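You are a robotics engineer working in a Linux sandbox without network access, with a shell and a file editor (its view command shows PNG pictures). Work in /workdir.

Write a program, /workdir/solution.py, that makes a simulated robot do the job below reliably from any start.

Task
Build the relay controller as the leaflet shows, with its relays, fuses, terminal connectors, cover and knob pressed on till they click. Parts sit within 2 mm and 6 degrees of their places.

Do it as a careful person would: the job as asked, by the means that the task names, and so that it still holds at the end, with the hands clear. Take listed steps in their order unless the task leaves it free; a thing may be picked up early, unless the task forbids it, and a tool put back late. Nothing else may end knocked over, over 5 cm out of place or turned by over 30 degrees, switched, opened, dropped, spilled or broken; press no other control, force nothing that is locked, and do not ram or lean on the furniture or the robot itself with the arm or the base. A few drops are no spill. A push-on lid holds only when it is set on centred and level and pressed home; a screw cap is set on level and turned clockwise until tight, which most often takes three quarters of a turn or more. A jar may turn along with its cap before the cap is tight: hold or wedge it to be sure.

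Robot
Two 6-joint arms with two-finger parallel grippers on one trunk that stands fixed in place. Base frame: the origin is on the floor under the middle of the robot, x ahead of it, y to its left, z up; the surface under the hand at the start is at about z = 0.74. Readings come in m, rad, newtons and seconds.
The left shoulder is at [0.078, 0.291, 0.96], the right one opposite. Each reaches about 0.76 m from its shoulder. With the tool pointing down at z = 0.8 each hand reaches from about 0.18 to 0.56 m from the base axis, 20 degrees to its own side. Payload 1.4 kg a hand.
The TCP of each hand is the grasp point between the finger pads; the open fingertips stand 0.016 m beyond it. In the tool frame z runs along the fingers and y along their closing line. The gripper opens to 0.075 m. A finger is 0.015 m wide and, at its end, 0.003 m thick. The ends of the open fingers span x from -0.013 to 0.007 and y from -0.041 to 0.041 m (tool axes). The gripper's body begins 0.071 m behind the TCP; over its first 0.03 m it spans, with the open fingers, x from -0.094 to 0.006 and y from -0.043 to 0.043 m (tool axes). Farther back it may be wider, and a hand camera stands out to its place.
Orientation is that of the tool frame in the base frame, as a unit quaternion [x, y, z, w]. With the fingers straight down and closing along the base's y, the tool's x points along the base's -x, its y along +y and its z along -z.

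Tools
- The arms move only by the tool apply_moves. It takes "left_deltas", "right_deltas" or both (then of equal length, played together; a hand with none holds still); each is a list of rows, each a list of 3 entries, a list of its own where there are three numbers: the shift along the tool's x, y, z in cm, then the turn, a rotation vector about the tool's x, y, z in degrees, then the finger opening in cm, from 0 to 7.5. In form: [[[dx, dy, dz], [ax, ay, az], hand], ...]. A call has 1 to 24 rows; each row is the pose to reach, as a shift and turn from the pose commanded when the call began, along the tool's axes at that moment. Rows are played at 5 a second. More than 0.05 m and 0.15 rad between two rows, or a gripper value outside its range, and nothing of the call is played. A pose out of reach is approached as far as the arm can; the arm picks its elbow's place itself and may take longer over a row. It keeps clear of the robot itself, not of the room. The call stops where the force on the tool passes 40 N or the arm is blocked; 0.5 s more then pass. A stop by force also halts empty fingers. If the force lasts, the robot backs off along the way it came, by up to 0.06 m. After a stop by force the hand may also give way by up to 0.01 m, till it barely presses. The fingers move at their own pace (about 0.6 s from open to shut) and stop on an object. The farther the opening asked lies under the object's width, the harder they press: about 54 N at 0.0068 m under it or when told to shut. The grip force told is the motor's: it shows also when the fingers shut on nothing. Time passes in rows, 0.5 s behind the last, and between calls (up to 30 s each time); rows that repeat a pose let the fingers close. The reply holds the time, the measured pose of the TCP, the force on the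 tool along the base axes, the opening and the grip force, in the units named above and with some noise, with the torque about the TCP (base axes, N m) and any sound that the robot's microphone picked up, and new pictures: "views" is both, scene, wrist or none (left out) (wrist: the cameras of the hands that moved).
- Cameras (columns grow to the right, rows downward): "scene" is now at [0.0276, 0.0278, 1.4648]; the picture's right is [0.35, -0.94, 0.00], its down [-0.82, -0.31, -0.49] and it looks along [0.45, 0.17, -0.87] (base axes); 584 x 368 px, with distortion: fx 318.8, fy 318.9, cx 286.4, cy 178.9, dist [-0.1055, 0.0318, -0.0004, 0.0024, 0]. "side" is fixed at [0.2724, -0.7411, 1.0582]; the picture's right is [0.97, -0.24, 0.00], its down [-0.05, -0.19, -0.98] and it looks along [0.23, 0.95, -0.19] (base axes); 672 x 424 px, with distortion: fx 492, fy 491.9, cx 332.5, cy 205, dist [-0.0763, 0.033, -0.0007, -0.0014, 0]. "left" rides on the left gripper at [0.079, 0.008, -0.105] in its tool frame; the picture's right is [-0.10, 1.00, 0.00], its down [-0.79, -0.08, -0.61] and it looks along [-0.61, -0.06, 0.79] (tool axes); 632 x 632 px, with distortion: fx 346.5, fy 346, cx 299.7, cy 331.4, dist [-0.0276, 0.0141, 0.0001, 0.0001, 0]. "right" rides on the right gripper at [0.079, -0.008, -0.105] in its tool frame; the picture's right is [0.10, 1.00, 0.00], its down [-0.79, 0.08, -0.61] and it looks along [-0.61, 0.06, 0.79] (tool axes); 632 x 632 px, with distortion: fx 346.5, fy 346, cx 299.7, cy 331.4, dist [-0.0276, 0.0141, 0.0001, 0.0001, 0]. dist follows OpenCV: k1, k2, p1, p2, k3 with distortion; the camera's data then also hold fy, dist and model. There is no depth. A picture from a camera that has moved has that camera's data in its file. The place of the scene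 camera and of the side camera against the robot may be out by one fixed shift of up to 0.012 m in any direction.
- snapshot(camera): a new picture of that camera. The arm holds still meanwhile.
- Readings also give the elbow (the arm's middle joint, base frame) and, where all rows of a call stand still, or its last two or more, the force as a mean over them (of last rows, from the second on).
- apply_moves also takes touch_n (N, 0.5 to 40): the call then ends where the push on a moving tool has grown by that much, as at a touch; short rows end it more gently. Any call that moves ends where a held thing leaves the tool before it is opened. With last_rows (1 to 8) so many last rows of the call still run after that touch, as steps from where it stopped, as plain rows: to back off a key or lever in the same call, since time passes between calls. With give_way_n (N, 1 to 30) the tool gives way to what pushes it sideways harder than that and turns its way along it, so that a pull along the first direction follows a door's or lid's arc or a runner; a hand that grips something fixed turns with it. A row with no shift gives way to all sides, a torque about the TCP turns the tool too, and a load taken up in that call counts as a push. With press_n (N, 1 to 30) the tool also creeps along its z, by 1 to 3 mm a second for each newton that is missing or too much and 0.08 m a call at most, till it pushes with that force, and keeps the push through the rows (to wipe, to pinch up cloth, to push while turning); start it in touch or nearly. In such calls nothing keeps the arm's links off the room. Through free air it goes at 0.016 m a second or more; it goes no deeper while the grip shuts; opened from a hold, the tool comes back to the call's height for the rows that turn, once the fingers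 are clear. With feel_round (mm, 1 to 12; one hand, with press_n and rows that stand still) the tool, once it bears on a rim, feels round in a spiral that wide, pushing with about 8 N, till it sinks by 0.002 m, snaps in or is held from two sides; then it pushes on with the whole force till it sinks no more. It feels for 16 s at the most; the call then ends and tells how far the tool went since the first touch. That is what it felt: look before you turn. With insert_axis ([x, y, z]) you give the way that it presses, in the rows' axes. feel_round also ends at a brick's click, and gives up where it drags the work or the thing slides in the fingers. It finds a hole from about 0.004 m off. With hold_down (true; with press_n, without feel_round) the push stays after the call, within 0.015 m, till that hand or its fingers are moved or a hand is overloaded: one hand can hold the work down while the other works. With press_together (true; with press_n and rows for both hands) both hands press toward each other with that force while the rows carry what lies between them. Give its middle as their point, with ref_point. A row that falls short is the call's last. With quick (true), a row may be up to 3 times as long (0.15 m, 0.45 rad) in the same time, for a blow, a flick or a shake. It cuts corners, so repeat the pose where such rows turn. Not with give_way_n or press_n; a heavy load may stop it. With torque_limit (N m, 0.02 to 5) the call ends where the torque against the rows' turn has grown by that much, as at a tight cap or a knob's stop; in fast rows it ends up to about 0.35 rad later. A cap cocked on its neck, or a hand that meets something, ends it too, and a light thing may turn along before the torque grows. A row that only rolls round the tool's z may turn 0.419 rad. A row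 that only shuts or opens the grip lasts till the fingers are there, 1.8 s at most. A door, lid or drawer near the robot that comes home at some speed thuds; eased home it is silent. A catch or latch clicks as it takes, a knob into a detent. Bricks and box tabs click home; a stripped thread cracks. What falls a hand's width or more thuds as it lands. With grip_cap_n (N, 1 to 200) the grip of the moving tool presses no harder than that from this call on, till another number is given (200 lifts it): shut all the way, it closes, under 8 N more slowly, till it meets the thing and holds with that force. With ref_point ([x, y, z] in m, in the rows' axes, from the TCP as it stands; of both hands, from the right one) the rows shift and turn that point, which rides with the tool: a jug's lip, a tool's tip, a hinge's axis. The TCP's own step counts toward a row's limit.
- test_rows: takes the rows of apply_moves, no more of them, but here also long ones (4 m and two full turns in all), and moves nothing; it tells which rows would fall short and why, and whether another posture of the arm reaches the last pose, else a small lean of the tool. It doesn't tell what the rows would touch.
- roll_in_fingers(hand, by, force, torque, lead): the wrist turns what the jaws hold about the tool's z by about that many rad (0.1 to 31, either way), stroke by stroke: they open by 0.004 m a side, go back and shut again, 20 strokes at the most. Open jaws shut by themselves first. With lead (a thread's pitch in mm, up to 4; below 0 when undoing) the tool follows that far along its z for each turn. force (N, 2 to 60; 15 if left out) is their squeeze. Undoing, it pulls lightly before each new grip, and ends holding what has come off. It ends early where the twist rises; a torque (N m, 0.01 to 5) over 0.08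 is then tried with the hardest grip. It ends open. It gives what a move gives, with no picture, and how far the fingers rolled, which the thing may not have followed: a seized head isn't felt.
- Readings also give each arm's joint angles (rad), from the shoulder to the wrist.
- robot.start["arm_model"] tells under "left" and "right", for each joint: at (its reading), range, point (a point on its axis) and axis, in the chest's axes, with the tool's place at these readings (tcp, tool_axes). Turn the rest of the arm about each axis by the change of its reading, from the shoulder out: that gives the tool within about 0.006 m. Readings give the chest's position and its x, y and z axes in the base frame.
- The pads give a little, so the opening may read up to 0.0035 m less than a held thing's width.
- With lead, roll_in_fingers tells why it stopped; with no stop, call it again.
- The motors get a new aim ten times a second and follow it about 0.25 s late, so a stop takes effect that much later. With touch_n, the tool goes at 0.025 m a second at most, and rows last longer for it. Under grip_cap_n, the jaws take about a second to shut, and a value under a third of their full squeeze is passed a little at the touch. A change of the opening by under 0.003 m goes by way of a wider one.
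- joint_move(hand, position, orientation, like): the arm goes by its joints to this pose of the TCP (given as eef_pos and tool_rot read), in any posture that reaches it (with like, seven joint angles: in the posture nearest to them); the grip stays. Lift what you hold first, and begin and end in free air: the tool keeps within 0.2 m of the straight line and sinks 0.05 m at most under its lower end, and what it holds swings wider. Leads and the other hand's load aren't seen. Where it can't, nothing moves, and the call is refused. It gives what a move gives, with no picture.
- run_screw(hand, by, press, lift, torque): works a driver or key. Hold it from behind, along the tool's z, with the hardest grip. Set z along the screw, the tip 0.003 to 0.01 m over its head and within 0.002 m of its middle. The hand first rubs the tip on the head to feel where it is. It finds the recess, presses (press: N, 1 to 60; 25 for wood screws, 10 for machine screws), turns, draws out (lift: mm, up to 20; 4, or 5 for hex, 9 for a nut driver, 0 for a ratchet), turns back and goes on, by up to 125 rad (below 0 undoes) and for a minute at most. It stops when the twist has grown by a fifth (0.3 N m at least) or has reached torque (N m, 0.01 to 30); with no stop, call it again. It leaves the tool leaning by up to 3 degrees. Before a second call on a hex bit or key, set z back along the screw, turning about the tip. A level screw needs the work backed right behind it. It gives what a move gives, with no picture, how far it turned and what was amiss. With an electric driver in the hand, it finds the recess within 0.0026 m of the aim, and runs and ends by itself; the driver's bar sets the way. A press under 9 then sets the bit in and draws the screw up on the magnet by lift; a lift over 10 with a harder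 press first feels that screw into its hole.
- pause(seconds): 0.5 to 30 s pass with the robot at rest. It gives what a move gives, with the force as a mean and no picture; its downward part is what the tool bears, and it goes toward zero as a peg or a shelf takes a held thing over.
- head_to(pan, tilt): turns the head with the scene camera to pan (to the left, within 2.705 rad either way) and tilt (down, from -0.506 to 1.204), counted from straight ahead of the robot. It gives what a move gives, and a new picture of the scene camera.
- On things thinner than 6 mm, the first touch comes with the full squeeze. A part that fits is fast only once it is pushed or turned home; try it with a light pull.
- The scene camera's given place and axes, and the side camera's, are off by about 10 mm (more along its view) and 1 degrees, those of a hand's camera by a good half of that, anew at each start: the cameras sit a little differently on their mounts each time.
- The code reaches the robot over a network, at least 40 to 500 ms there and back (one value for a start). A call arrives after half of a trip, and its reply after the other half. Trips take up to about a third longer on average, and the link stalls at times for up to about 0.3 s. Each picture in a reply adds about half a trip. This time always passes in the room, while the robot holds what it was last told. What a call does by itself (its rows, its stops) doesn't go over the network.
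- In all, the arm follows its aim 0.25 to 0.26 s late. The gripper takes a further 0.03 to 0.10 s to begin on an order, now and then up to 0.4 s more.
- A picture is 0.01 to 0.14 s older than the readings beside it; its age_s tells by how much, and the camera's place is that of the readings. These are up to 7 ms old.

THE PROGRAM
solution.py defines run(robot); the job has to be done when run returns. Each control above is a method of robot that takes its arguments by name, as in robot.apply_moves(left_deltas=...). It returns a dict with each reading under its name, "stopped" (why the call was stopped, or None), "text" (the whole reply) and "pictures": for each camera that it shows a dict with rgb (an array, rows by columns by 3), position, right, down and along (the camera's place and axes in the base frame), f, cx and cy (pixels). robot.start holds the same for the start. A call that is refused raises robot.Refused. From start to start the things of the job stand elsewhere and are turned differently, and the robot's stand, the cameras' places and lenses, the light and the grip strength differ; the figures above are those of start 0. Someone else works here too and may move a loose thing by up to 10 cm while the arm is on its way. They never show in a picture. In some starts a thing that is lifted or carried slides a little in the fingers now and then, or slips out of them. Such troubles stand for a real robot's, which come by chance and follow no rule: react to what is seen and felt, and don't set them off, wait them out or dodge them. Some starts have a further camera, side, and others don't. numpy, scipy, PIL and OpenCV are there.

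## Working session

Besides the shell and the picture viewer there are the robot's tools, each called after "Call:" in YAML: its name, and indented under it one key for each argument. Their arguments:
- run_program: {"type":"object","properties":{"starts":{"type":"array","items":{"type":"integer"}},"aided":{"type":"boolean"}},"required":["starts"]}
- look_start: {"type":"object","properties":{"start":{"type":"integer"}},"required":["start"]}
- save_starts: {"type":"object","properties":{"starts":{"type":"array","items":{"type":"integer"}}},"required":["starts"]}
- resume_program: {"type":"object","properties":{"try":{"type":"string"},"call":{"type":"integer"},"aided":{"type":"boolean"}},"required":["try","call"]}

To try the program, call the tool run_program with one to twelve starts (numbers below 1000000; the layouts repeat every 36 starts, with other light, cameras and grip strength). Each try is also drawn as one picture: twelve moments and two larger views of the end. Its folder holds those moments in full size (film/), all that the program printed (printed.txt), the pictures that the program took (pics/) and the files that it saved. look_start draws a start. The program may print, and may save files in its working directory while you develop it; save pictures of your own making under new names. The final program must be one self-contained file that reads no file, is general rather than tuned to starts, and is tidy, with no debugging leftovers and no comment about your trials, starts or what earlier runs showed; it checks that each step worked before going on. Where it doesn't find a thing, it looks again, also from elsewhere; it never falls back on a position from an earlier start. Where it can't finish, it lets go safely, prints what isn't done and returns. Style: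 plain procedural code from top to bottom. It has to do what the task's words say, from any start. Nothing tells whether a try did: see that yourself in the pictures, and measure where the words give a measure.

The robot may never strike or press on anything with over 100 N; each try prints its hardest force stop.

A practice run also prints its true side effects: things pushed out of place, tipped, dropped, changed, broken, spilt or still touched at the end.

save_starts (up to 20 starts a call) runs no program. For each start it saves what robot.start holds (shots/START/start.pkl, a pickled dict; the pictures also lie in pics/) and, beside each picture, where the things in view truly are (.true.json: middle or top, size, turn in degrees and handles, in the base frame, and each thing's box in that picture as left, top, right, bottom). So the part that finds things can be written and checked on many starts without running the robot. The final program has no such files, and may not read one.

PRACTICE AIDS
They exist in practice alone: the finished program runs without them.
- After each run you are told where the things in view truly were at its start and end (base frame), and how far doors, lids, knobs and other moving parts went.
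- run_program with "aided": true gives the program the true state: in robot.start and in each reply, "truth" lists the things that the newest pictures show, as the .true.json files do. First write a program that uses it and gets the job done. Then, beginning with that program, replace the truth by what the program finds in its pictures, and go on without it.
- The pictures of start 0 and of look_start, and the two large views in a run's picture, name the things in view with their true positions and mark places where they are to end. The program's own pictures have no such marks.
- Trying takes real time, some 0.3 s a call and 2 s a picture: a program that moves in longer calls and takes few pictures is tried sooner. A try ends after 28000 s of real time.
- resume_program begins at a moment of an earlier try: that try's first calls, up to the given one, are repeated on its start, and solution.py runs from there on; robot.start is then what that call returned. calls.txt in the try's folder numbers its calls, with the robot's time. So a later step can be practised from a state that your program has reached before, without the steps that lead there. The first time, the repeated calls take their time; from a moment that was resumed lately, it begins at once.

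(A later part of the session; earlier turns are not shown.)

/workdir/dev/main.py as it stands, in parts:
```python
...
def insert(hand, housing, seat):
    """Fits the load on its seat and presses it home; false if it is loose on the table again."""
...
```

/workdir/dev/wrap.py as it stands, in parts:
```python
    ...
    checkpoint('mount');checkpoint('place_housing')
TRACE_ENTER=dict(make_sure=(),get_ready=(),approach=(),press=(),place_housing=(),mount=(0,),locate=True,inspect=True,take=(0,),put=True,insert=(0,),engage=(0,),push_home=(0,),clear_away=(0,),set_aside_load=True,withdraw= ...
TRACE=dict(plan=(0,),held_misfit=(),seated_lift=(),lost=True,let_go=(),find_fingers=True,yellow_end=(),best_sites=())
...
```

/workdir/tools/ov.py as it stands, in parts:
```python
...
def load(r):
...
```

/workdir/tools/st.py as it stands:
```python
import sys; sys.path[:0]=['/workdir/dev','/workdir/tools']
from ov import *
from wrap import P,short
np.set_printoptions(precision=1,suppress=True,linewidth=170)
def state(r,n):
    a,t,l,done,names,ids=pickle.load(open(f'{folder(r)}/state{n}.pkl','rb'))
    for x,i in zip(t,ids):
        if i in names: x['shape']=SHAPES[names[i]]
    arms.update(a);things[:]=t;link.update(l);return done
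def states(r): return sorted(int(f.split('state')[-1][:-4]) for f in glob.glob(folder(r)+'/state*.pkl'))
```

```bash
cd /workdir && cat > solution.py <<'E'
import sys; sys.path.insert(0,'/workdir/dev')
import wrap
def run(robot): wrap.run(robot)
E
sed -i "s/press=(),/press=(),hover=(),/" dev/wrap.py
```

```text
(no output)
```

Call:
run_program:
  starts: [180,182,184,195,196,199,201,207,213,214]
  aided: true

```text
start 180: the program ran to its end; ended at 1714 s after 748 calls; force stops 0; side effects: none; picture: runs/036_start180/film.png
truly, at the start (base frame, m): grey controller housing middle [0.635, 0.064, 0.751], turned -89.0 degrees; green controller board middle [0.426, 0.338, 0.768], turned -98.0 degrees; blue plug-in relay middle [0.549, 0.192, 0.756], turned 84.0 degrees; blue plug-in relay middle [0.466, -0.038, 0.756], turned -150.0 degrees; blue plug-in relay middle [0.403, 0.007, 0.756], turned -129.0 degrees; blue plug-in relay middle [0.301, -0.06, 0.756], turned 55.0 degrees; yellow blade fuse middle [0.35, -0.044, 0.744], turned 165.0 degrees; red blade fuse middle [0.51, 0.061, 0.744], turned 147.0 degrees; green terminal connector middle [0.345, 0.139, 0.752], turned -16.0 degrees; green terminal connector middle [0.407, -0.041, 0.752], turned 36.0 degrees; green terminal connector middle [0.472, 0.156, 0.752], turned 38.0 degrees; orange terminal connector middle [0.611, -0.083, 0.752], turned -130.0 degrees; grey terminal connector middle [0.349, 0.037, 0.752], turned -105.0 degrees; grey controller cover middle [0.725, 0.279, 0.758], turned 169.0 degrees; black knob middle [0.594, 0.215, 0.748], turned 177.0 degrees; white parts tray middle [0.48, -0.2, 0.746], turned -90.0 degrees
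truly, at the end (base frame, m): grey controller housing middle [0.422, 0.532, 0.751], turned 139.0 degrees; green controller board middle [0.421, 0.532, 0.777], turned 139.0 degrees; blue plug-in relay middle [0.44, 0.516, 0.768], turned 138.0 degrees; blue plug-in relay middle [0.424, 0.53, 0.768], turned 139.0 degrees; blue plug-in relay middle [0.455, 0.503, 0.768], turned 138.0 degrees; blue plug-in relay middle [0.471, 0.489, 0.768], turned 139.0 degrees; yellow blade fuse middle [0.406, 0.545, 0.766], turned -41.0 degrees; red blade fuse middle [0.394, 0.557, 0.766], turned -41.0 degrees; green terminal connector middle [0.483, 0.533, 0.764], turned 139.0 degrees; green terminal connector middle [0.414, 0.593, 0.764], turned 139.0 degrees; green terminal connector middle [0.448, 0.563, 0.764], turned 139.0 degrees; orange terminal connector middle [0.429, 0.471, 0.764], turned 139.0 degrees; grey terminal connector middle [0.372, 0.521, 0.764], turned 138.0 degrees; grey controller cover middle [0.422, 0.532, 0.775], turned 139.0 degrees; black knob middle [0.374, 0.574, 0.802], turned 31.0 degrees
fitted: board
fitted: relay
fitted: relay
fitted: relay
fitted: relay
fitted: yellow fuse
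fitted: red fuse
fitted: green connector
fitted: green connector
fitted: green connector
fitted: grey connector
fitted: orange connector
fitted: cover
fitted: knob
calls 748 clock 1714.0 cpu 70

start 182: the program ran to its end; ended at 1536 s after 759 calls; force stops 0; side effects: none; picture: runs/036_start182/film.png
truly, at the start (base frame, m): grey controller housing middle [0.428, 0.057, 0.751], turned -92.0 degrees; green controller board middle [0.333, 0.436, 0.768], turned -91.0 degrees; blue plug-in relay middle [0.563, -0.068, 0.756], turned 1.0 degrees; blue plug-in relay middle [0.228, -0.002, 0.756], turned -67.0 degrees; blue plug-in relay middle [0.59, -0.152, 0.756], turned 47.0 degrees; blue plug-in relay middle [0.319, -0.044, 0.756], turned -126.0 degrees; yellow blade fuse middle [0.438, -0.382, 0.744], turned -52.0 degrees; red blade fuse middle [0.238, -0.24, 0.744], turned -125.0 degrees; green terminal connector middle [0.28, 0.112, 0.752], turned -17.0 degrees; green terminal connector middle [0.24, -0.094, 0.752], turned 172.0 degrees; green terminal connector middle [0.345, 0.082, 0.752], turned -67.0 degrees; orange terminal connector middle [0.528, -0.032, 0.752], turned -119.0 degrees; grey terminal connector middle [0.557, 0.013, 0.752], turned 99.0 degrees; grey controller cover middle [0.527, 0.274, 0.758], turned -22.0 degrees; black knob middle [0.564, 0.172, 0.748], turned 4.0 degrees; white parts tray middle [0.38, -0.2, 0.746], turned -90.0 degrees
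truly, at the end (base frame, m): grey controller housing middle [0.4, 0.17, 0.751], turned -111.0 degrees; green controller board middle [0.4, 0.17, 0.777], turned -111.0 degrees; blue plug-in relay middle [0.409, 0.192, 0.768], turned -112.0 degrees; blue plug-in relay middle [0.424, 0.231, 0.768], turned -111.0 degrees; blue plug-in relay middle [0.401, 0.173, 0.768], turned -111.0 degrees; blue plug-in relay middle [0.416, 0.212, 0.768], turned -111.0 degrees; yellow blade fuse middle [0.393, 0.151, 0.767], turned 69.0 degrees; red blade fuse middle [0.387, 0.135, 0.766], turned 69.0 degrees; green terminal connector middle [0.362, 0.184, 0.764], turned -111.0 degrees; green terminal connector middle [0.345, 0.141, 0.764], turned -111.0 degrees; green terminal connector middle [0.378, 0.227, 0.764], turned -112.0 degrees; orange terminal connector middle [0.455, 0.198, 0.764], turned -112.0 degrees; grey terminal connector middle [0.428, 0.127, 0.764], turned -111.0 degrees; grey controller cover middle [0.4, 0.17, 0.775], turned -111.0 degrees; black knob middle [0.378, 0.111, 0.802], turned -132.0 degrees
fitted: board
fitted: relay
fitted: relay
fitted: relay
fitted: relay
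fitted: yellow fuse
fitted: red fuse
fitted: green connector
fitted: green connector
fitted: green connector
fitted: grey connector
fitted: orange connector
fitted: cover
fitted: knob
calls 759 clock 1535.4 cpu 72

start 184: the program ran to its end; ended at 1489 s after 795 calls; force stops 0; side effects: none; picture: runs/036_start184/film.png
truly, at the start (base frame, m): grey controller housing middle [0.569, 0.32, 0.751], turned -4.0 degrees; green controller board middle [0.369, 0.426, 0.768], turned -179.0 degrees; blue plug-in relay middle [0.411, 0.105, 0.756], turned -170.0 degrees; blue plug-in relay middle [0.315, -0.015, 0.756], turned -141.0 degrees; blue plug-in relay middle [0.531, 0.078, 0.747], turned -67.0 degrees; blue plug-in relay middle [0.64, 0.137, 0.756], turned 106.0 degrees; yellow blade fuse middle [0.347, -0.223, 0.744], turned 122.0 degrees; red blade fuse middle [0.612, 0.061, 0.744], turned -104.0 degrees; green terminal connector middle [0.708, -0.029, 0.752], turned -45.0 degrees; green terminal connector middle [0.601, -0.229, 0.752], turned -13.0 degrees; green terminal connector middle [0.486, 0.146, 0.752], turned 74.0 degrees; orange terminal connector middle [0.33, 0.209, 0.752], turned 128.0 degrees; grey terminal connector middle [0.318, 0.073, 0.752], turned 117.0 degrees; grey controller cover middle [0.447, 0.205, 0.758], turned -178.0 degrees; black knob middle [0.603, 0.483, 0.748], turned 6.0 degrees; white parts tray middle [0.48, -0.05, 0.746], turned -90.0 degrees
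truly, at the end (base frame, m): grey controller housing middle [0.401, 0.447, 0.751], turned 115.0 degrees; green controller board middle [0.401, 0.447, 0.777], turned 115.0 degrees; blue plug-in relay middle [0.428, 0.388, 0.768], turned 115.0 degrees; blue plug-in relay middle [0.42, 0.406, 0.768], turned 114.0 degrees; blue plug-in relay middle [0.411, 0.425, 0.768], turned 115.0 degrees; blue plug-in relay middle [0.402, 0.444, 0.768], turned 115.0 degrees; yellow blade fuse middle [0.393, 0.465, 0.766], turned -65.0 degrees; red blade fuse middle [0.385, 0.481, 0.766], turned -65.0 degrees; green terminal connector middle [0.438, 0.464, 0.764], turned 115.0 degrees; green terminal connector middle [0.419, 0.506, 0.764], turned 115.0 degrees; green terminal connector middle [0.457, 0.423, 0.764], turned 115.0 degrees; orange terminal connector middle [0.383, 0.388, 0.764], turned 115.0 degrees; grey terminal connector middle [0.351, 0.457, 0.764], turned 115.0 degrees; grey controller cover middle [0.401, 0.447, 0.775], turned 115.0 degrees; black knob middle [0.374, 0.504, 0.802], turned 139.0 degrees
fitted: board
fitted: relay
fitted: relay
fitted: relay
fitted: relay
fitted: yellow fuse
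fitted: red fuse
fitted: green connector
fitted: green connector
fitted: green connector
fitted: grey connector
fitted: orange connector
fitted: cover
fitted: knob
calls 795 clock 1488.5 cpu 78

start 195: the program ran to its end; ended at 1808 s after 945 calls; force stops 0; side effects: none; picture: runs/036_start195/film.png
truly, at the start (base frame, m): grey controller housing middle [0.595, 0.227, 0.751], turned 15.0 degrees; green controller board middle [0.358, 0.489, 0.768], turned 81.0 degrees; blue plug-in relay middle [0.494, -0.261, 0.756], turned 113.0 degrees; blue plug-in relay middle [0.33, -0.236, 0.756], turned -136.0 degrees; blue plug-in relay middle [0.353, -0.007, 0.756], turned 172.0 degrees; blue plug-in relay middle [0.46, 0.194, 0.756], turned 96.0 degrees; yellow blade fuse middle [0.453, 0.251, 0.744], turned 36.0 degrees; red blade fuse middle [0.641, 0.018, 0.744], turned -26.0 degrees; green terminal connector middle [0.335, -0.124, 0.752], turned -102.0 degrees; green terminal connector middle [0.462, 0.073, 0.752], turned 111.0 degrees; green terminal connector middle [0.599, -0.155, 0.752], turned -90.0 degrees; orange terminal connector middle [0.374, 0.076, 0.752], turned 141.0 degrees; grey terminal connector middle [0.419, 0.15, 0.752], turned 32.0 degrees; grey controller cover middle [0.582, 0.542, 0.758], turned 58.0 degrees; black knob middle [0.501, 0.354, 0.748], turned 171.0 degrees; white parts tray middle [0.48, -0.1, 0.746], turned -90.0 degrees
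truly, at the end (base frame, m): grey controller housing middle [0.379, 0.282, 0.751], turned -95.0 degrees; green controller board middle [0.379, 0.281, 0.777], turned -95.0 degrees; blue plug-in relay middle [0.38, 0.284, 0.768], turned -95.0 degrees; blue plug-in relay middle [0.382, 0.306, 0.768], turned -96.0 degrees; blue plug-in relay middle [0.383, 0.326, 0.768], turned -95.0 degrees; blue plug-in relay middle [0.385, 0.347, 0.768], turned -95.0 degrees; yellow blade fuse middle [0.377, 0.262, 0.766], turned 85.0 degrees; red blade fuse middle [0.376, 0.245, 0.766], turned 85.0 degrees; green terminal connector middle [0.338, 0.285, 0.764], turned -96.0 degrees; green terminal connector middle [0.343, 0.331, 0.764], turned -96.0 degrees; green terminal connector middle [0.334, 0.239, 0.764], turned -95.0 degrees; orange terminal connector middle [0.424, 0.323, 0.764], turned -96.0 degrees; grey terminal connector middle [0.417, 0.248, 0.764], turned -95.0 degrees; grey controller cover middle [0.379, 0.282, 0.775], turned -95.0 degrees; black knob middle [0.373, 0.219, 0.802], turned 74.0 degrees
fitted: board
fitted: relay
fitted: relay
fitted: relay
fitted: relay
fitted: yellow fuse
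fitted: red fuse
fitted: green connector
fitted: green connector
fitted: green connector
fitted: grey connector
fitted: orange connector
fitted: cover
fitted: knob
calls 945 clock 1808.0 cpu 94

start 196: the program ran to its end; ended at 1402 s after 755 calls; force stops 0; side effects: none; picture: runs/036_start196/film.png
truly, at the start (base frame, m): grey controller housing middle [0.344, 0.184, 0.751], turned -151.0 degrees; green controller board middle [0.386, 0.446, 0.768], turned 129.0 degrees; blue plug-in relay middle [0.306, -0.038, 0.756], turned 73.0 degrees; blue plug-in relay middle [0.51, 0.108, 0.756], turned 15.0 degrees; blue plug-in relay middle [0.639, -0.018, 0.756], turned -75.0 degrees; blue plug-in relay middle [0.364, -0.168, 0.754], turned 160.0 degrees; yellow blade fuse middle [0.494, 0.228, 0.744], turned -137.0 degrees; red blade fuse middle [0.411, -0.201, 0.744], turned -167.0 degrees; green terminal connector middle [0.339, -0.208, 0.752], turned 151.0 degrees; green terminal connector middle [0.615, 0.239, 0.752], turned -171.0 degrees; green terminal connector middle [0.307, 0.032, 0.752], turned -172.0 degrees; orange terminal connector middle [0.496, 0.149, 0.752], turned -143.0 degrees; grey terminal connector middle [0.547, 0.192, 0.752], turned -76.0 degrees; grey controller cover middle [0.598, 0.403, 0.758], turned 73.0 degrees; black knob middle [0.615, 0.175, 0.748], turned 48.0 degrees; white parts tray middle [0.444, -0.037, 0.746], turned -97.0 degrees
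truly, at the end (base frame, m): grey controller housing middle [0.361, 0.638, 0.751], turned 157.0 degrees; green controller board middle [0.361, 0.638, 0.777], turned 157.0 degrees; blue plug-in relay middle [0.422, 0.612, 0.768], turned 157.0 degrees; blue plug-in relay middle [0.402, 0.62, 0.768], turned 157.0 degrees; blue plug-in relay middle [0.364, 0.637, 0.768], turned 157.0 degrees; blue plug-in relay middle [0.383, 0.628, 0.768], turned 157.0 degrees; yellow blade fuse middle [0.343, 0.646, 0.767], turned -23.0 degrees; red blade fuse middle [0.327, 0.652, 0.766], turned -23.0 degrees; green terminal connector middle [0.335, 0.694, 0.764], turned 156.0 degrees; green terminal connector middle [0.377, 0.676, 0.764], turned 156.0 degrees; green terminal connector middle [0.42, 0.657, 0.764], turned 156.0 degrees; orange terminal connector middle [0.387, 0.582, 0.764], turned 157.0 degrees; grey terminal connector middle [0.317, 0.612, 0.764], turned 156.0 degrees; grey controller cover middle [0.361, 0.638, 0.775], turned 157.0 degrees; black knob middle [0.303, 0.663, 0.802], turned -133.0 degrees
fitted: board
fitted: relay
fitted: relay
fitted: relay
fitted: relay
fitted: yellow fuse
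fitted: red fuse
fitted: green connector
fitted: green connector
fitted: green connector
fitted: grey connector
fitted: orange connector
fitted: cover
fitted: knob
calls 755 clock 1402.4 cpu 71

start 199: the program ran to its end; ended at 1592 s after 838 calls; force stops 0; side effects: none; picture: runs/036_start199/film.png
truly, at the start (base frame, m): grey controller housing middle [0.57, 0.17, 0.751], turned -90.0 degrees; green controller board middle [0.53, 0.505, 0.768], turned -91.0 degrees; blue plug-in relay middle [0.624, -0.23, 0.756], turned 153.0 degrees; blue plug-in relay middle [0.359, -0.004, 0.756], turned -178.0 degrees; blue plug-in relay middle [0.685, 0.125, 0.756], turned 58.0 degrees; blue plug-in relay middle [0.666, 0.077, 0.756], turned 103.0 degrees; yellow blade fuse middle [0.405, 0.248, 0.744], turned -46.0 degrees; red blade fuse middle [0.38, 0.08, 0.744], turned -132.0 degrees; green terminal connector middle [0.487, 0.236, 0.752], turned -79.0 degrees; green terminal connector middle [0.488, -0.247, 0.752], turned -63.0 degrees; green terminal connector middle [0.706, 0.028, 0.752], turned -70.0 degrees; orange terminal connector middle [0.691, -0.123, 0.752], turned 147.0 degrees; grey terminal connector middle [0.448, 0.081, 0.752], turned -144.0 degrees; grey controller cover middle [0.694, 0.367, 0.758], turned 73.0 degrees; black knob middle [0.462, 0.176, 0.748], turned 141.0 degrees; white parts tray middle [0.53, -0.1, 0.746], turned -90.0 degrees
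truly, at the end (base frame, m): grey controller housing middle [0.419, 0.342, 0.751], turned 96.0 degrees; green controller board middle [0.419, 0.342, 0.777], turned 96.0 degrees; blue plug-in relay middle [0.419, 0.339, 0.768], turned 96.0 degrees; blue plug-in relay middle [0.425, 0.276, 0.768], turned 96.0 degrees; blue plug-in relay middle [0.421, 0.318, 0.768], turned 95.0 degrees; blue plug-in relay middle [0.423, 0.297, 0.768], turned 96.0 degrees; yellow blade fuse middle [0.417, 0.362, 0.766], turned -84.0 degrees; red blade fuse middle [0.415, 0.379, 0.766], turned -84.0 degrees; green terminal connector middle [0.464, 0.3, 0.764], turned 96.0 degrees; green terminal connector middle [0.459, 0.346, 0.764], turned 95.0 degrees; green terminal connector middle [0.455, 0.392, 0.764], turned 96.0 degrees; orange terminal connector middle [0.382, 0.292, 0.764], turned 96.0 degrees; grey terminal connector middle [0.375, 0.368, 0.764], turned 95.0 degrees; grey controller cover middle [0.419, 0.342, 0.775], turned 96.0 degrees; black knob middle [0.412, 0.405, 0.802], turned -139.0 degrees
fitted: board
fitted: relay
fitted: relay
fitted: relay
fitted: relay
fitted: yellow fuse
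fitted: red fuse
fitted: green connector
fitted: green connector
fitted: green connector
fitted: grey connector
fitted: orange connector
fitted: cover
fitted: knob
calls 838 clock 1591.6 cpu 81

start 201: the program ran to its end; ended at 1674 s after 832 calls; force stops 0; side effects: none; picture: runs/036_start201/film.png
truly, at the start (base frame, m): grey controller housing middle [0.565, 0.118, 0.751], turned 53.0 degrees; green controller board middle [0.418, 0.536, 0.768], turned -134.0 degrees; blue plug-in relay middle [0.339, -0.33, 0.756], turned 71.0 degrees; blue plug-in relay middle [0.395, 0.18, 0.756], turned 52.0 degrees; blue plug-in relay middle [0.57, -0.019, 0.756], turned 101.0 degrees; blue plug-in relay middle [0.434, -0.021, 0.756], turned -97.0 degrees; yellow blade fuse middle [0.67, -0.131, 0.744], turned 132.0 degrees; red blade fuse middle [0.378, 0.031, 0.744], turned -60.0 degrees; green terminal connector middle [0.644, -0.019, 0.752], turned 83.0 degrees; green terminal connector middle [0.331, 0.039, 0.752], turned 92.0 degrees; green terminal connector middle [0.349, -0.262, 0.752], turned -127.0 degrees; orange terminal connector middle [0.444, 0.086, 0.752], turned -102.0 degrees; grey terminal connector middle [0.34, -0.08, 0.752], turned -22.0 degrees; grey controller cover middle [0.574, 0.296, 0.758], turned 14.0 degrees; black knob middle [0.398, 0.225, 0.748], turned -48.0 degrees; white parts tray middle [0.48, -0.15, 0.746], turned -90.0 degrees
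truly, at the end (base frame, m): grey controller housing middle [0.393, 0.319, 0.751], turned -88.0 degrees; green controller board middle [0.393, 0.319, 0.777], turned -89.0 degrees; blue plug-in relay middle [0.393, 0.322, 0.768], turned -89.0 degrees; blue plug-in relay middle [0.391, 0.384, 0.768], turned -89.0 degrees; blue plug-in relay middle [0.392, 0.343, 0.768], turned -89.0 degrees; blue plug-in relay middle [0.392, 0.364, 0.768], turned -89.0 degrees; yellow blade fuse middle [0.394, 0.299, 0.766], turned 91.0 degrees; red blade fuse middle [0.394, 0.282, 0.766], turned 91.0 degrees; green terminal connector middle [0.353, 0.272, 0.764], turned -87.0 degrees; green terminal connector middle [0.351, 0.364, 0.764], turned -89.0 degrees; green terminal connector middle [0.352, 0.318, 0.764], turned -88.0 degrees; orange terminal connector middle [0.433, 0.366, 0.764], turned -88.0 degrees; grey terminal connector middle [0.435, 0.29, 0.764], turned -88.0 degrees; grey controller cover middle [0.393, 0.319, 0.775], turned -88.0 degrees; black knob middle [0.395, 0.256, 0.802], turned 18.0 degrees
fitted: board
fitted: relay
fitted: relay
fitted: relay
fitted: relay
fitted: yellow fuse
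fitted: red fuse
fitted: green connector
fitted: green connector
fitted: green connector
fitted: grey connector
fitted: orange connector
fitted: cover
fitted: knob
calls 832 clock 1674.4 cpu 76

start 207: the program ran to its end; ended at 1601 s after 882 calls; force stops 0; side effects: none; picture: runs/036_start207/film.png
truly, at the start (base frame, m): grey controller housing middle [0.306, 0.207, 0.751], turned -6.0 degrees; green controller board middle [0.332, 0.607, 0.768], turned -69.0 degrees; blue plug-in relay middle [0.475, 0.105, 0.756], turned -146.0 degrees; blue plug-in relay middle [0.345, 0.092, 0.756], turned -158.0 degrees; blue plug-in relay middle [0.502, 0.036, 0.756], turned 146.0 degrees; blue plug-in relay middle [0.248, -0.051, 0.756], turned -32.0 degrees; yellow blade fuse middle [0.514, -0.086, 0.744], turned -103.0 degrees; red blade fuse middle [0.469, 0.25, 0.744], turned 31.0 degrees; green terminal connector middle [0.215, 0.02, 0.752], turned -91.0 degrees; green terminal connector middle [0.559, -0.058, 0.752], turned 86.0 degrees; green terminal connector middle [0.254, -0.143, 0.752], turned 166.0 degrees; orange terminal connector middle [0.394, -0.184, 0.747], turned -119.0 degrees; grey terminal connector middle [0.474, -0.182, 0.752], turned -7.0 degrees; grey controller cover middle [0.422, 0.453, 0.758], turned 6.0 degrees; black knob middle [0.583, 0.141, 0.748], turned 76.0 degrees; white parts tray middle [0.38, -0.05, 0.746], turned -90.0 degrees
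truly, at the end (base frame, m): grey controller housing middle [0.367, 0.316, 0.751], turned -87.0 degrees; green controller board middle [0.367, 0.316, 0.777], turned -87.0 degrees; blue plug-in relay middle [0.366, 0.34, 0.768], turned -87.0 degrees; blue plug-in relay middle [0.363, 0.382, 0.768], turned -87.0 degrees; blue plug-in relay middle [0.367, 0.319, 0.768], turned -87.0 degrees; blue plug-in relay middle [0.364, 0.361, 0.768], turned -87.0 degrees; yellow blade fuse middle [0.368, 0.296, 0.766], turned 93.0 degrees; red blade fuse middle [0.369, 0.279, 0.766], turned 93.0 degrees; green terminal connector middle [0.323, 0.36, 0.764], turned -87.0 degrees; green terminal connector middle [0.329, 0.268, 0.764], turned -87.0 degrees; green terminal connector middle [0.326, 0.314, 0.764], turned -87.0 degrees; orange terminal connector middle [0.405, 0.364, 0.764], turned -86.0 degrees; grey terminal connector middle [0.41, 0.289, 0.764], turned -87.0 degrees; grey controller cover middle [0.367, 0.316, 0.775], turned -87.0 degrees; black knob middle [0.371, 0.253, 0.802], turned 119.0 degrees
fitted: board
fitted: relay
fitted: relay
fitted: relay
fitted: relay
fitted: yellow fuse
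fitted: red fuse
fitted: green connector
fitted: green connector
fitted: green connector
fitted: grey connector
fitted: orange connector
fitted: cover
fitted: knob
calls 882 clock 1600.9 cpu 85

start 213: the program ran to its end; ended at 1527 s after 844 calls; force stops 0; side effects: none; picture: runs/036_start213/film.png
truly, at the start (base frame, m): grey controller housing middle [0.599, 0.277, 0.751], turned -107.0 degrees; green controller board middle [0.305, 0.365, 0.768], turned 109.0 degrees; blue plug-in relay middle [0.547, 0.129, 0.756], turned 3.0 degrees; blue plug-in relay middle [0.701, -0.04, 0.756], turned -18.0 degrees; blue plug-in relay middle [0.364, -0.186, 0.756], turned 154.0 degrees; blue plug-in relay middle [0.541, 0.082, 0.747], turned 117.0 degrees; yellow blade fuse middle [0.529, -0.155, 0.744], turned 56.0 degrees; red blade fuse middle [0.285, 0.207, 0.744], turned -53.0 degrees; green terminal connector middle [0.269, 0.075, 0.752], turned 73.0 degrees; green terminal connector middle [0.291, -0.013, 0.752], turned -145.0 degrees; green terminal connector middle [0.604, -0.041, 0.752], turned 88.0 degrees; orange terminal connector middle [0.48, 0.224, 0.752], turned 139.0 degrees; grey terminal connector middle [0.612, 0.06, 0.752], turned 134.0 degrees; grey controller cover middle [0.447, 0.566, 0.758], turned -139.0 degrees; black knob middle [0.503, 0.428, 0.748], turned 90.0 degrees; white parts tray middle [0.424, 0.001, 0.746], turned -88.0 degrees
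truly, at the end (base frame, m): grey controller housing middle [0.451, 0.228, 0.751], turned 81.0 degrees; green controller board middle [0.45, 0.228, 0.777], turned 81.0 degrees; blue plug-in relay middle [0.44, 0.163, 0.768], turned 81.0 degrees; blue plug-in relay middle [0.45, 0.225, 0.768], turned 81.0 degrees; blue plug-in relay middle [0.447, 0.204, 0.768], turned 81.0 degrees; blue plug-in relay middle [0.443, 0.183, 0.768], turned 81.0 degrees; yellow blade fuse middle [0.453, 0.248, 0.766], turned -99.0 degrees; red blade fuse middle [0.456, 0.264, 0.766], turned -99.0 degrees; green terminal connector middle [0.484, 0.176, 0.764], turned 80.0 degrees; green terminal connector middle [0.491, 0.221, 0.764], turned 80.0 degrees; green terminal connector middle [0.498, 0.267, 0.764], turned 81.0 degrees; orange terminal connector middle [0.403, 0.189, 0.764], turned 81.0 degrees; grey terminal connector middle [0.415, 0.264, 0.764], turned 81.0 degrees; grey controller cover middle [0.451, 0.228, 0.775], turned 81.0 degrees; black knob middle [0.461, 0.29, 0.802], turned 113.0 degrees
fitted: board
fitted: relay
fitted: relay
fitted: relay
fitted: relay
fitted: yellow fuse
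fitted: red fuse
fitted: green connector
fitted: green connector
fitted: green connector
fitted: grey connector
fitted: orange connector
fitted: cover
fitted: knob
calls 844 clock 1526.6 cpu 78

start 214: the program ran to its end; ended at 1461 s after 775 calls; force stops 0; side effects: none; picture: runs/036_start214/film.png
truly, at the start (base frame, m): grey controller housing middle [0.558, 0.103, 0.751], turned 142.0 degrees; green controller board middle [0.455, 0.342, 0.768], turned 29.0 degrees; blue plug-in relay middle [0.418, -0.015, 0.756], turned 82.0 degrees; blue plug-in relay middle [0.281, -0.148, 0.756], turned -148.0 degrees; blue plug-in relay middle [0.659, -0.181, 0.756], turned -21.0 degrees; blue plug-in relay middle [0.5, -0.022, 0.756], turned -68.0 degrees; yellow blade fuse middle [0.379, 0.125, 0.744], turned -71.0 degrees; red blade fuse middle [0.554, -0.302, 0.744], turned -42.0 degrees; green terminal connector middle [0.574, -0.026, 0.752], turned 173.0 degrees; green terminal connector middle [0.64, -0.069, 0.752], turned 163.0 degrees; green terminal connector middle [0.462, -0.276, 0.747], turned 38.0 degrees; orange terminal connector middle [0.325, 0.105, 0.752], turned -72.0 degrees; grey terminal connector middle [0.386, 0.069, 0.752], turned 1.0 degrees; grey controller cover middle [0.283, 0.22, 0.758], turned 107.0 degrees; black knob middle [0.403, 0.185, 0.748], turned 9.0 degrees; white parts tray middle [0.43, -0.15, 0.746], turned -90.0 degrees
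truly, at the end (base frame, m): grey controller housing middle [0.364, 0.51, 0.751], turned 126.0 degrees; green controller board middle [0.364, 0.509, 0.777], turned 126.0 degrees; blue plug-in relay middle [0.404, 0.456, 0.768], turned 127.0 degrees; blue plug-in relay middle [0.391, 0.473, 0.768], turned 126.0 degrees; blue plug-in relay middle [0.366, 0.507, 0.768], turned 126.0 degrees; blue plug-in relay middle [0.379, 0.49, 0.768], turned 126.0 degrees; yellow blade fuse middle [0.353, 0.526, 0.766], turned -54.0 degrees; red blade fuse middle [0.342, 0.539, 0.766], turned -54.0 degrees; green terminal connector middle [0.425, 0.497, 0.764], turned 126.0 degrees; green terminal connector middle [0.397, 0.534, 0.764], turned 126.0 degrees; green terminal connector middle [0.37, 0.571, 0.764], turned 126.0 degrees; orange terminal connector middle [0.347, 0.462, 0.761], turned -55.0 degrees; grey terminal connector middle [0.314, 0.509, 0.764], turned 126.0 degrees; grey controller cover middle [0.283, 0.22, 0.758], turned 107.0 degrees; black knob middle [0.403, 0.185, 0.748], turned 9.0 degrees
fitted: board
fitted: relay
fitted: relay
fitted: relay
fitted: relay
fitted: yellow fuse
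fitted: red fuse
fitted: green connector
fitted: green connector
fitted: green connector
fitted: grey connector
stopped because the orange connector does not go home; not fitted: orange connector, cover, knob
calls 775 clock 1460.7 cpu 72
```

```bash
cd /workdir; cp -r src src_036; export OMP_NUM_THREADS=1; python tools/lg.py 036_start214 | tail -3 | cut -c1-900; python tools/lg.py 036_start214 700 780 -v | grep -v "notice\|  *fit " | cut -c1-170 | head -50
```

```text
#666 1267s mount grey connector: ig.65 [l33 c35] TAK669 .63 APP677 .66 .80 .78 ENG684 .72(-0.5,-1.0,-1°,z-0.3) PRE693 HEARD: SNAP [-0.4 0.9 14.6] .76 lift=-0.41
#699 1324s mount orange connector: io.82 [l14 c36] TAK702 .65 APP710 .35 .78 .85 ENG717 .75(-1.4,-1.3,-0°,z4.7) .77(-1.9,-1.0,-0°,z3.8) PRE729 .74(-2.7,-1.4,-0°,z3.8) .81 lift=1.92 PUSH_HOME LEFT@737 .77 .77 lift=None PUSH_HOME LEFT@756 .80 .77 lift=None
#773 1454s withdraw: END cpu 72
702 identify view702 orange connector 0.82 (335.1,105.5,737.6 y107.6 t1.5) ['11.66', '11.08', '10.90']
702 = True
702 = <orange connector (334.7,105.6,740.0 y107.6)>
702 plan <orange connector (334.7,105.6,740.0 y107.6)> -> [left w14 grip[  0.   0. 180.]@[ 0.7  0.  29. ] ->(362.1,458.6,751.3 y-53.1) cost 36 goal 0 margins [10  6]]
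702 take <orange connector (334.7,105.6,740.0 y107.6)>
706 refit view706 orange connector 0.65 (333.4,106.8,738.1 y110.0 t0.1) [ 1.5  0.9 -1.9 -0.1  0.1  2.4]
710 = True
710 insert left
710 approach
714 refit view714 orange connector 0.35 (310.9,421.2,820.2 y-53.1 t0.4) [-0.8  0.4 -0.2  0.5 -0.1  0.1]
714 refit view714 unit 0.78 (368.7,520.3,742.2 y126.9 t1.1) [-0.6 -1.3  2.2 -0.7 -0.8 -0.1]
717 refit view717 unit 0.85 (369.4,519.5,741.8 y126.6 t1.2) [-1.1 -0.1 -0.4 -0.1 -0.1 -0.3]
717 = True
717 engage left
717 hover
721 = (364.1,456.8,790.8 y-53.4 rest5 t1.2)
725 refit view725 unit 0.75 (368.6,519.9,742.1 y126.8 t1.1) [ 0.8  0.4  0.2  0.1 -0.   0.2]
725 held_misfit  -> [[-1.4 -1.3  0. ] -0.09 4.74]
729 refit view729 unit 0.77 (367.3,521.1,741.5 y126.9 t1.3) [ 1.7  0.3 -0.6  0.1 -0.3  0.1]
729 held_misfit  -> [[-1.9 -1.   0. ] -0.19 3.84]
729 press
733 refit view733 unit 0.74 (367.9,519.8,741.3 y126.7 t1.4) [-1.4  0.3 -0.2  0.  -0.1 -0.2]
733 held_misfit  -> [[-2.7 -1.4  0. ] -0.08 3.81]
733 = True
733 = True
734 make_sure
736 let_go  -> <orange connector (365.9,455.2,756.4 y-53.6 t0.4)>
737 refit view737 unit 0.81 (369.1,519.5,742.1 y126.7 t1.1) [-0.9 -0.8  0.9 -0.2  0.4 -0. ]
737 seated_lift  -> 1.92
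737 push_home left
742 refit view742 unit 0.77 (369.5,517.7,741.7 y126.7 t0.9) [-1.7  0.8 -0.4  0.2  0.1  0. ]
755 = None
756 refit view756 unit 0.77 (368.0,517.6,741.5 y126.9 t0.6) [ 0.9  1.2 -0.2  0.2  0.2  0.2]
756 seated_lift  -> None
756 push_home left
759 refit view759 unit 0.80 (369.6,517.5,741.7 y126.7 t0.9) [-1.  -1.2  0.2 -0.2 -0.2 -0.2]
772 = None
773 refit view773 unit 0.77 (368.4,517.6,741.4 y126.9 t0.7) [ 0.8  0.9 -0.3  0.2  0.1  0.2]
773 seated_lift  -> None
773 withdraw
775 = None
775 END cpu 72
```

```bash
cd /workdir && export OMP_NUM_THREADS=1; python tools/ov.py r036_start214 702 702:n 706:n 714:n 737:n 773:n; python - <<'E'
import sys; sys.path[:0]=['/workdir/dev','/workdir/tools']
from st import *
v,f=load('036_start214')
for n in (702,706,714,725,737,756,773):
    print(n,[ (t['centre'],t['yaw'],t['tilt']) for t in v[n][2] or [] if 'orange' in t['name']])
E
```

```text
702 [([0.325, 0.105, 0.752], -72.0, 0)]
706 [([0.325, 0.105, 0.752], -72.0, 0)]
714 [([0.307, 0.411, 0.835], 126.0, 1)]
725 [([0.361, 0.447, 0.77], 126.0, 1)]
737 [([0.35, 0.46, 0.762], -52.0, 120)]
756 [([0.349, 0.461, 0.761], -54.0, 110)]
773 [([0.347, 0.462, 0.761], -55.0, 108)]
```

View /workdir/v.png

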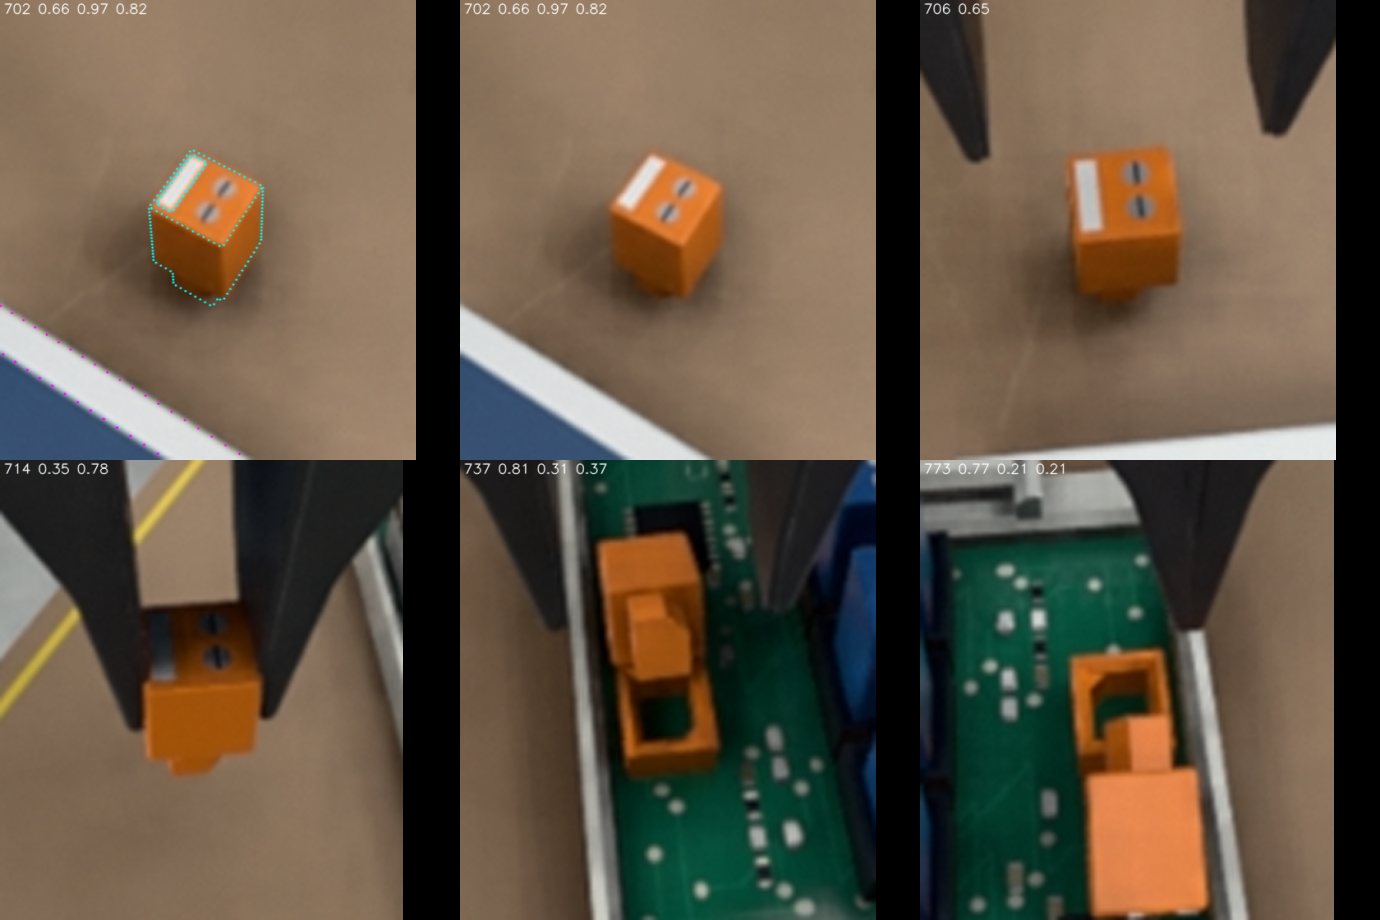

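```bash
cd /workdir; ls; wc -l src/*.py dev/main.py; cat build.sh; cat solution.py
```

```text
Gt.pkl
build.sh
dev
ffit.pkl
lay_a.png
lay_b.png
pics
runs
shots
solution.py
src
src_036
start0
state_a.pkl
state_b.pkl
state_c.pkl
state_d.pkl
state_e.pkl
state_f.pkl
state_g.pkl
state_h.pkl
state_i.pkl
state_j.pkl
stiff.pkl
tools
v.png
v2.png
v3.png
   140 src/a_base.py
   137 src/b_shapes.py
   272 src/c_vision.py
   175 src/d_motion.py
    77 src/e_calib.py
    81 src/f_parts.py
    66 src/g_room.py
   143 src/h_plan.py
    24 src/i_unit.py
   161 src/j_world.py
   301 src/k_hands.py
   278 src/l_fit.py
  1855 dev/main.py
  3710 total
#!/bin/bash
cd /workdir; cat src/[a-z]_*.py > dev/main.py
import sys; sys.path.insert(0,'/workdir/dev')
import wrap
def run(robot): wrap.run(robot)
```

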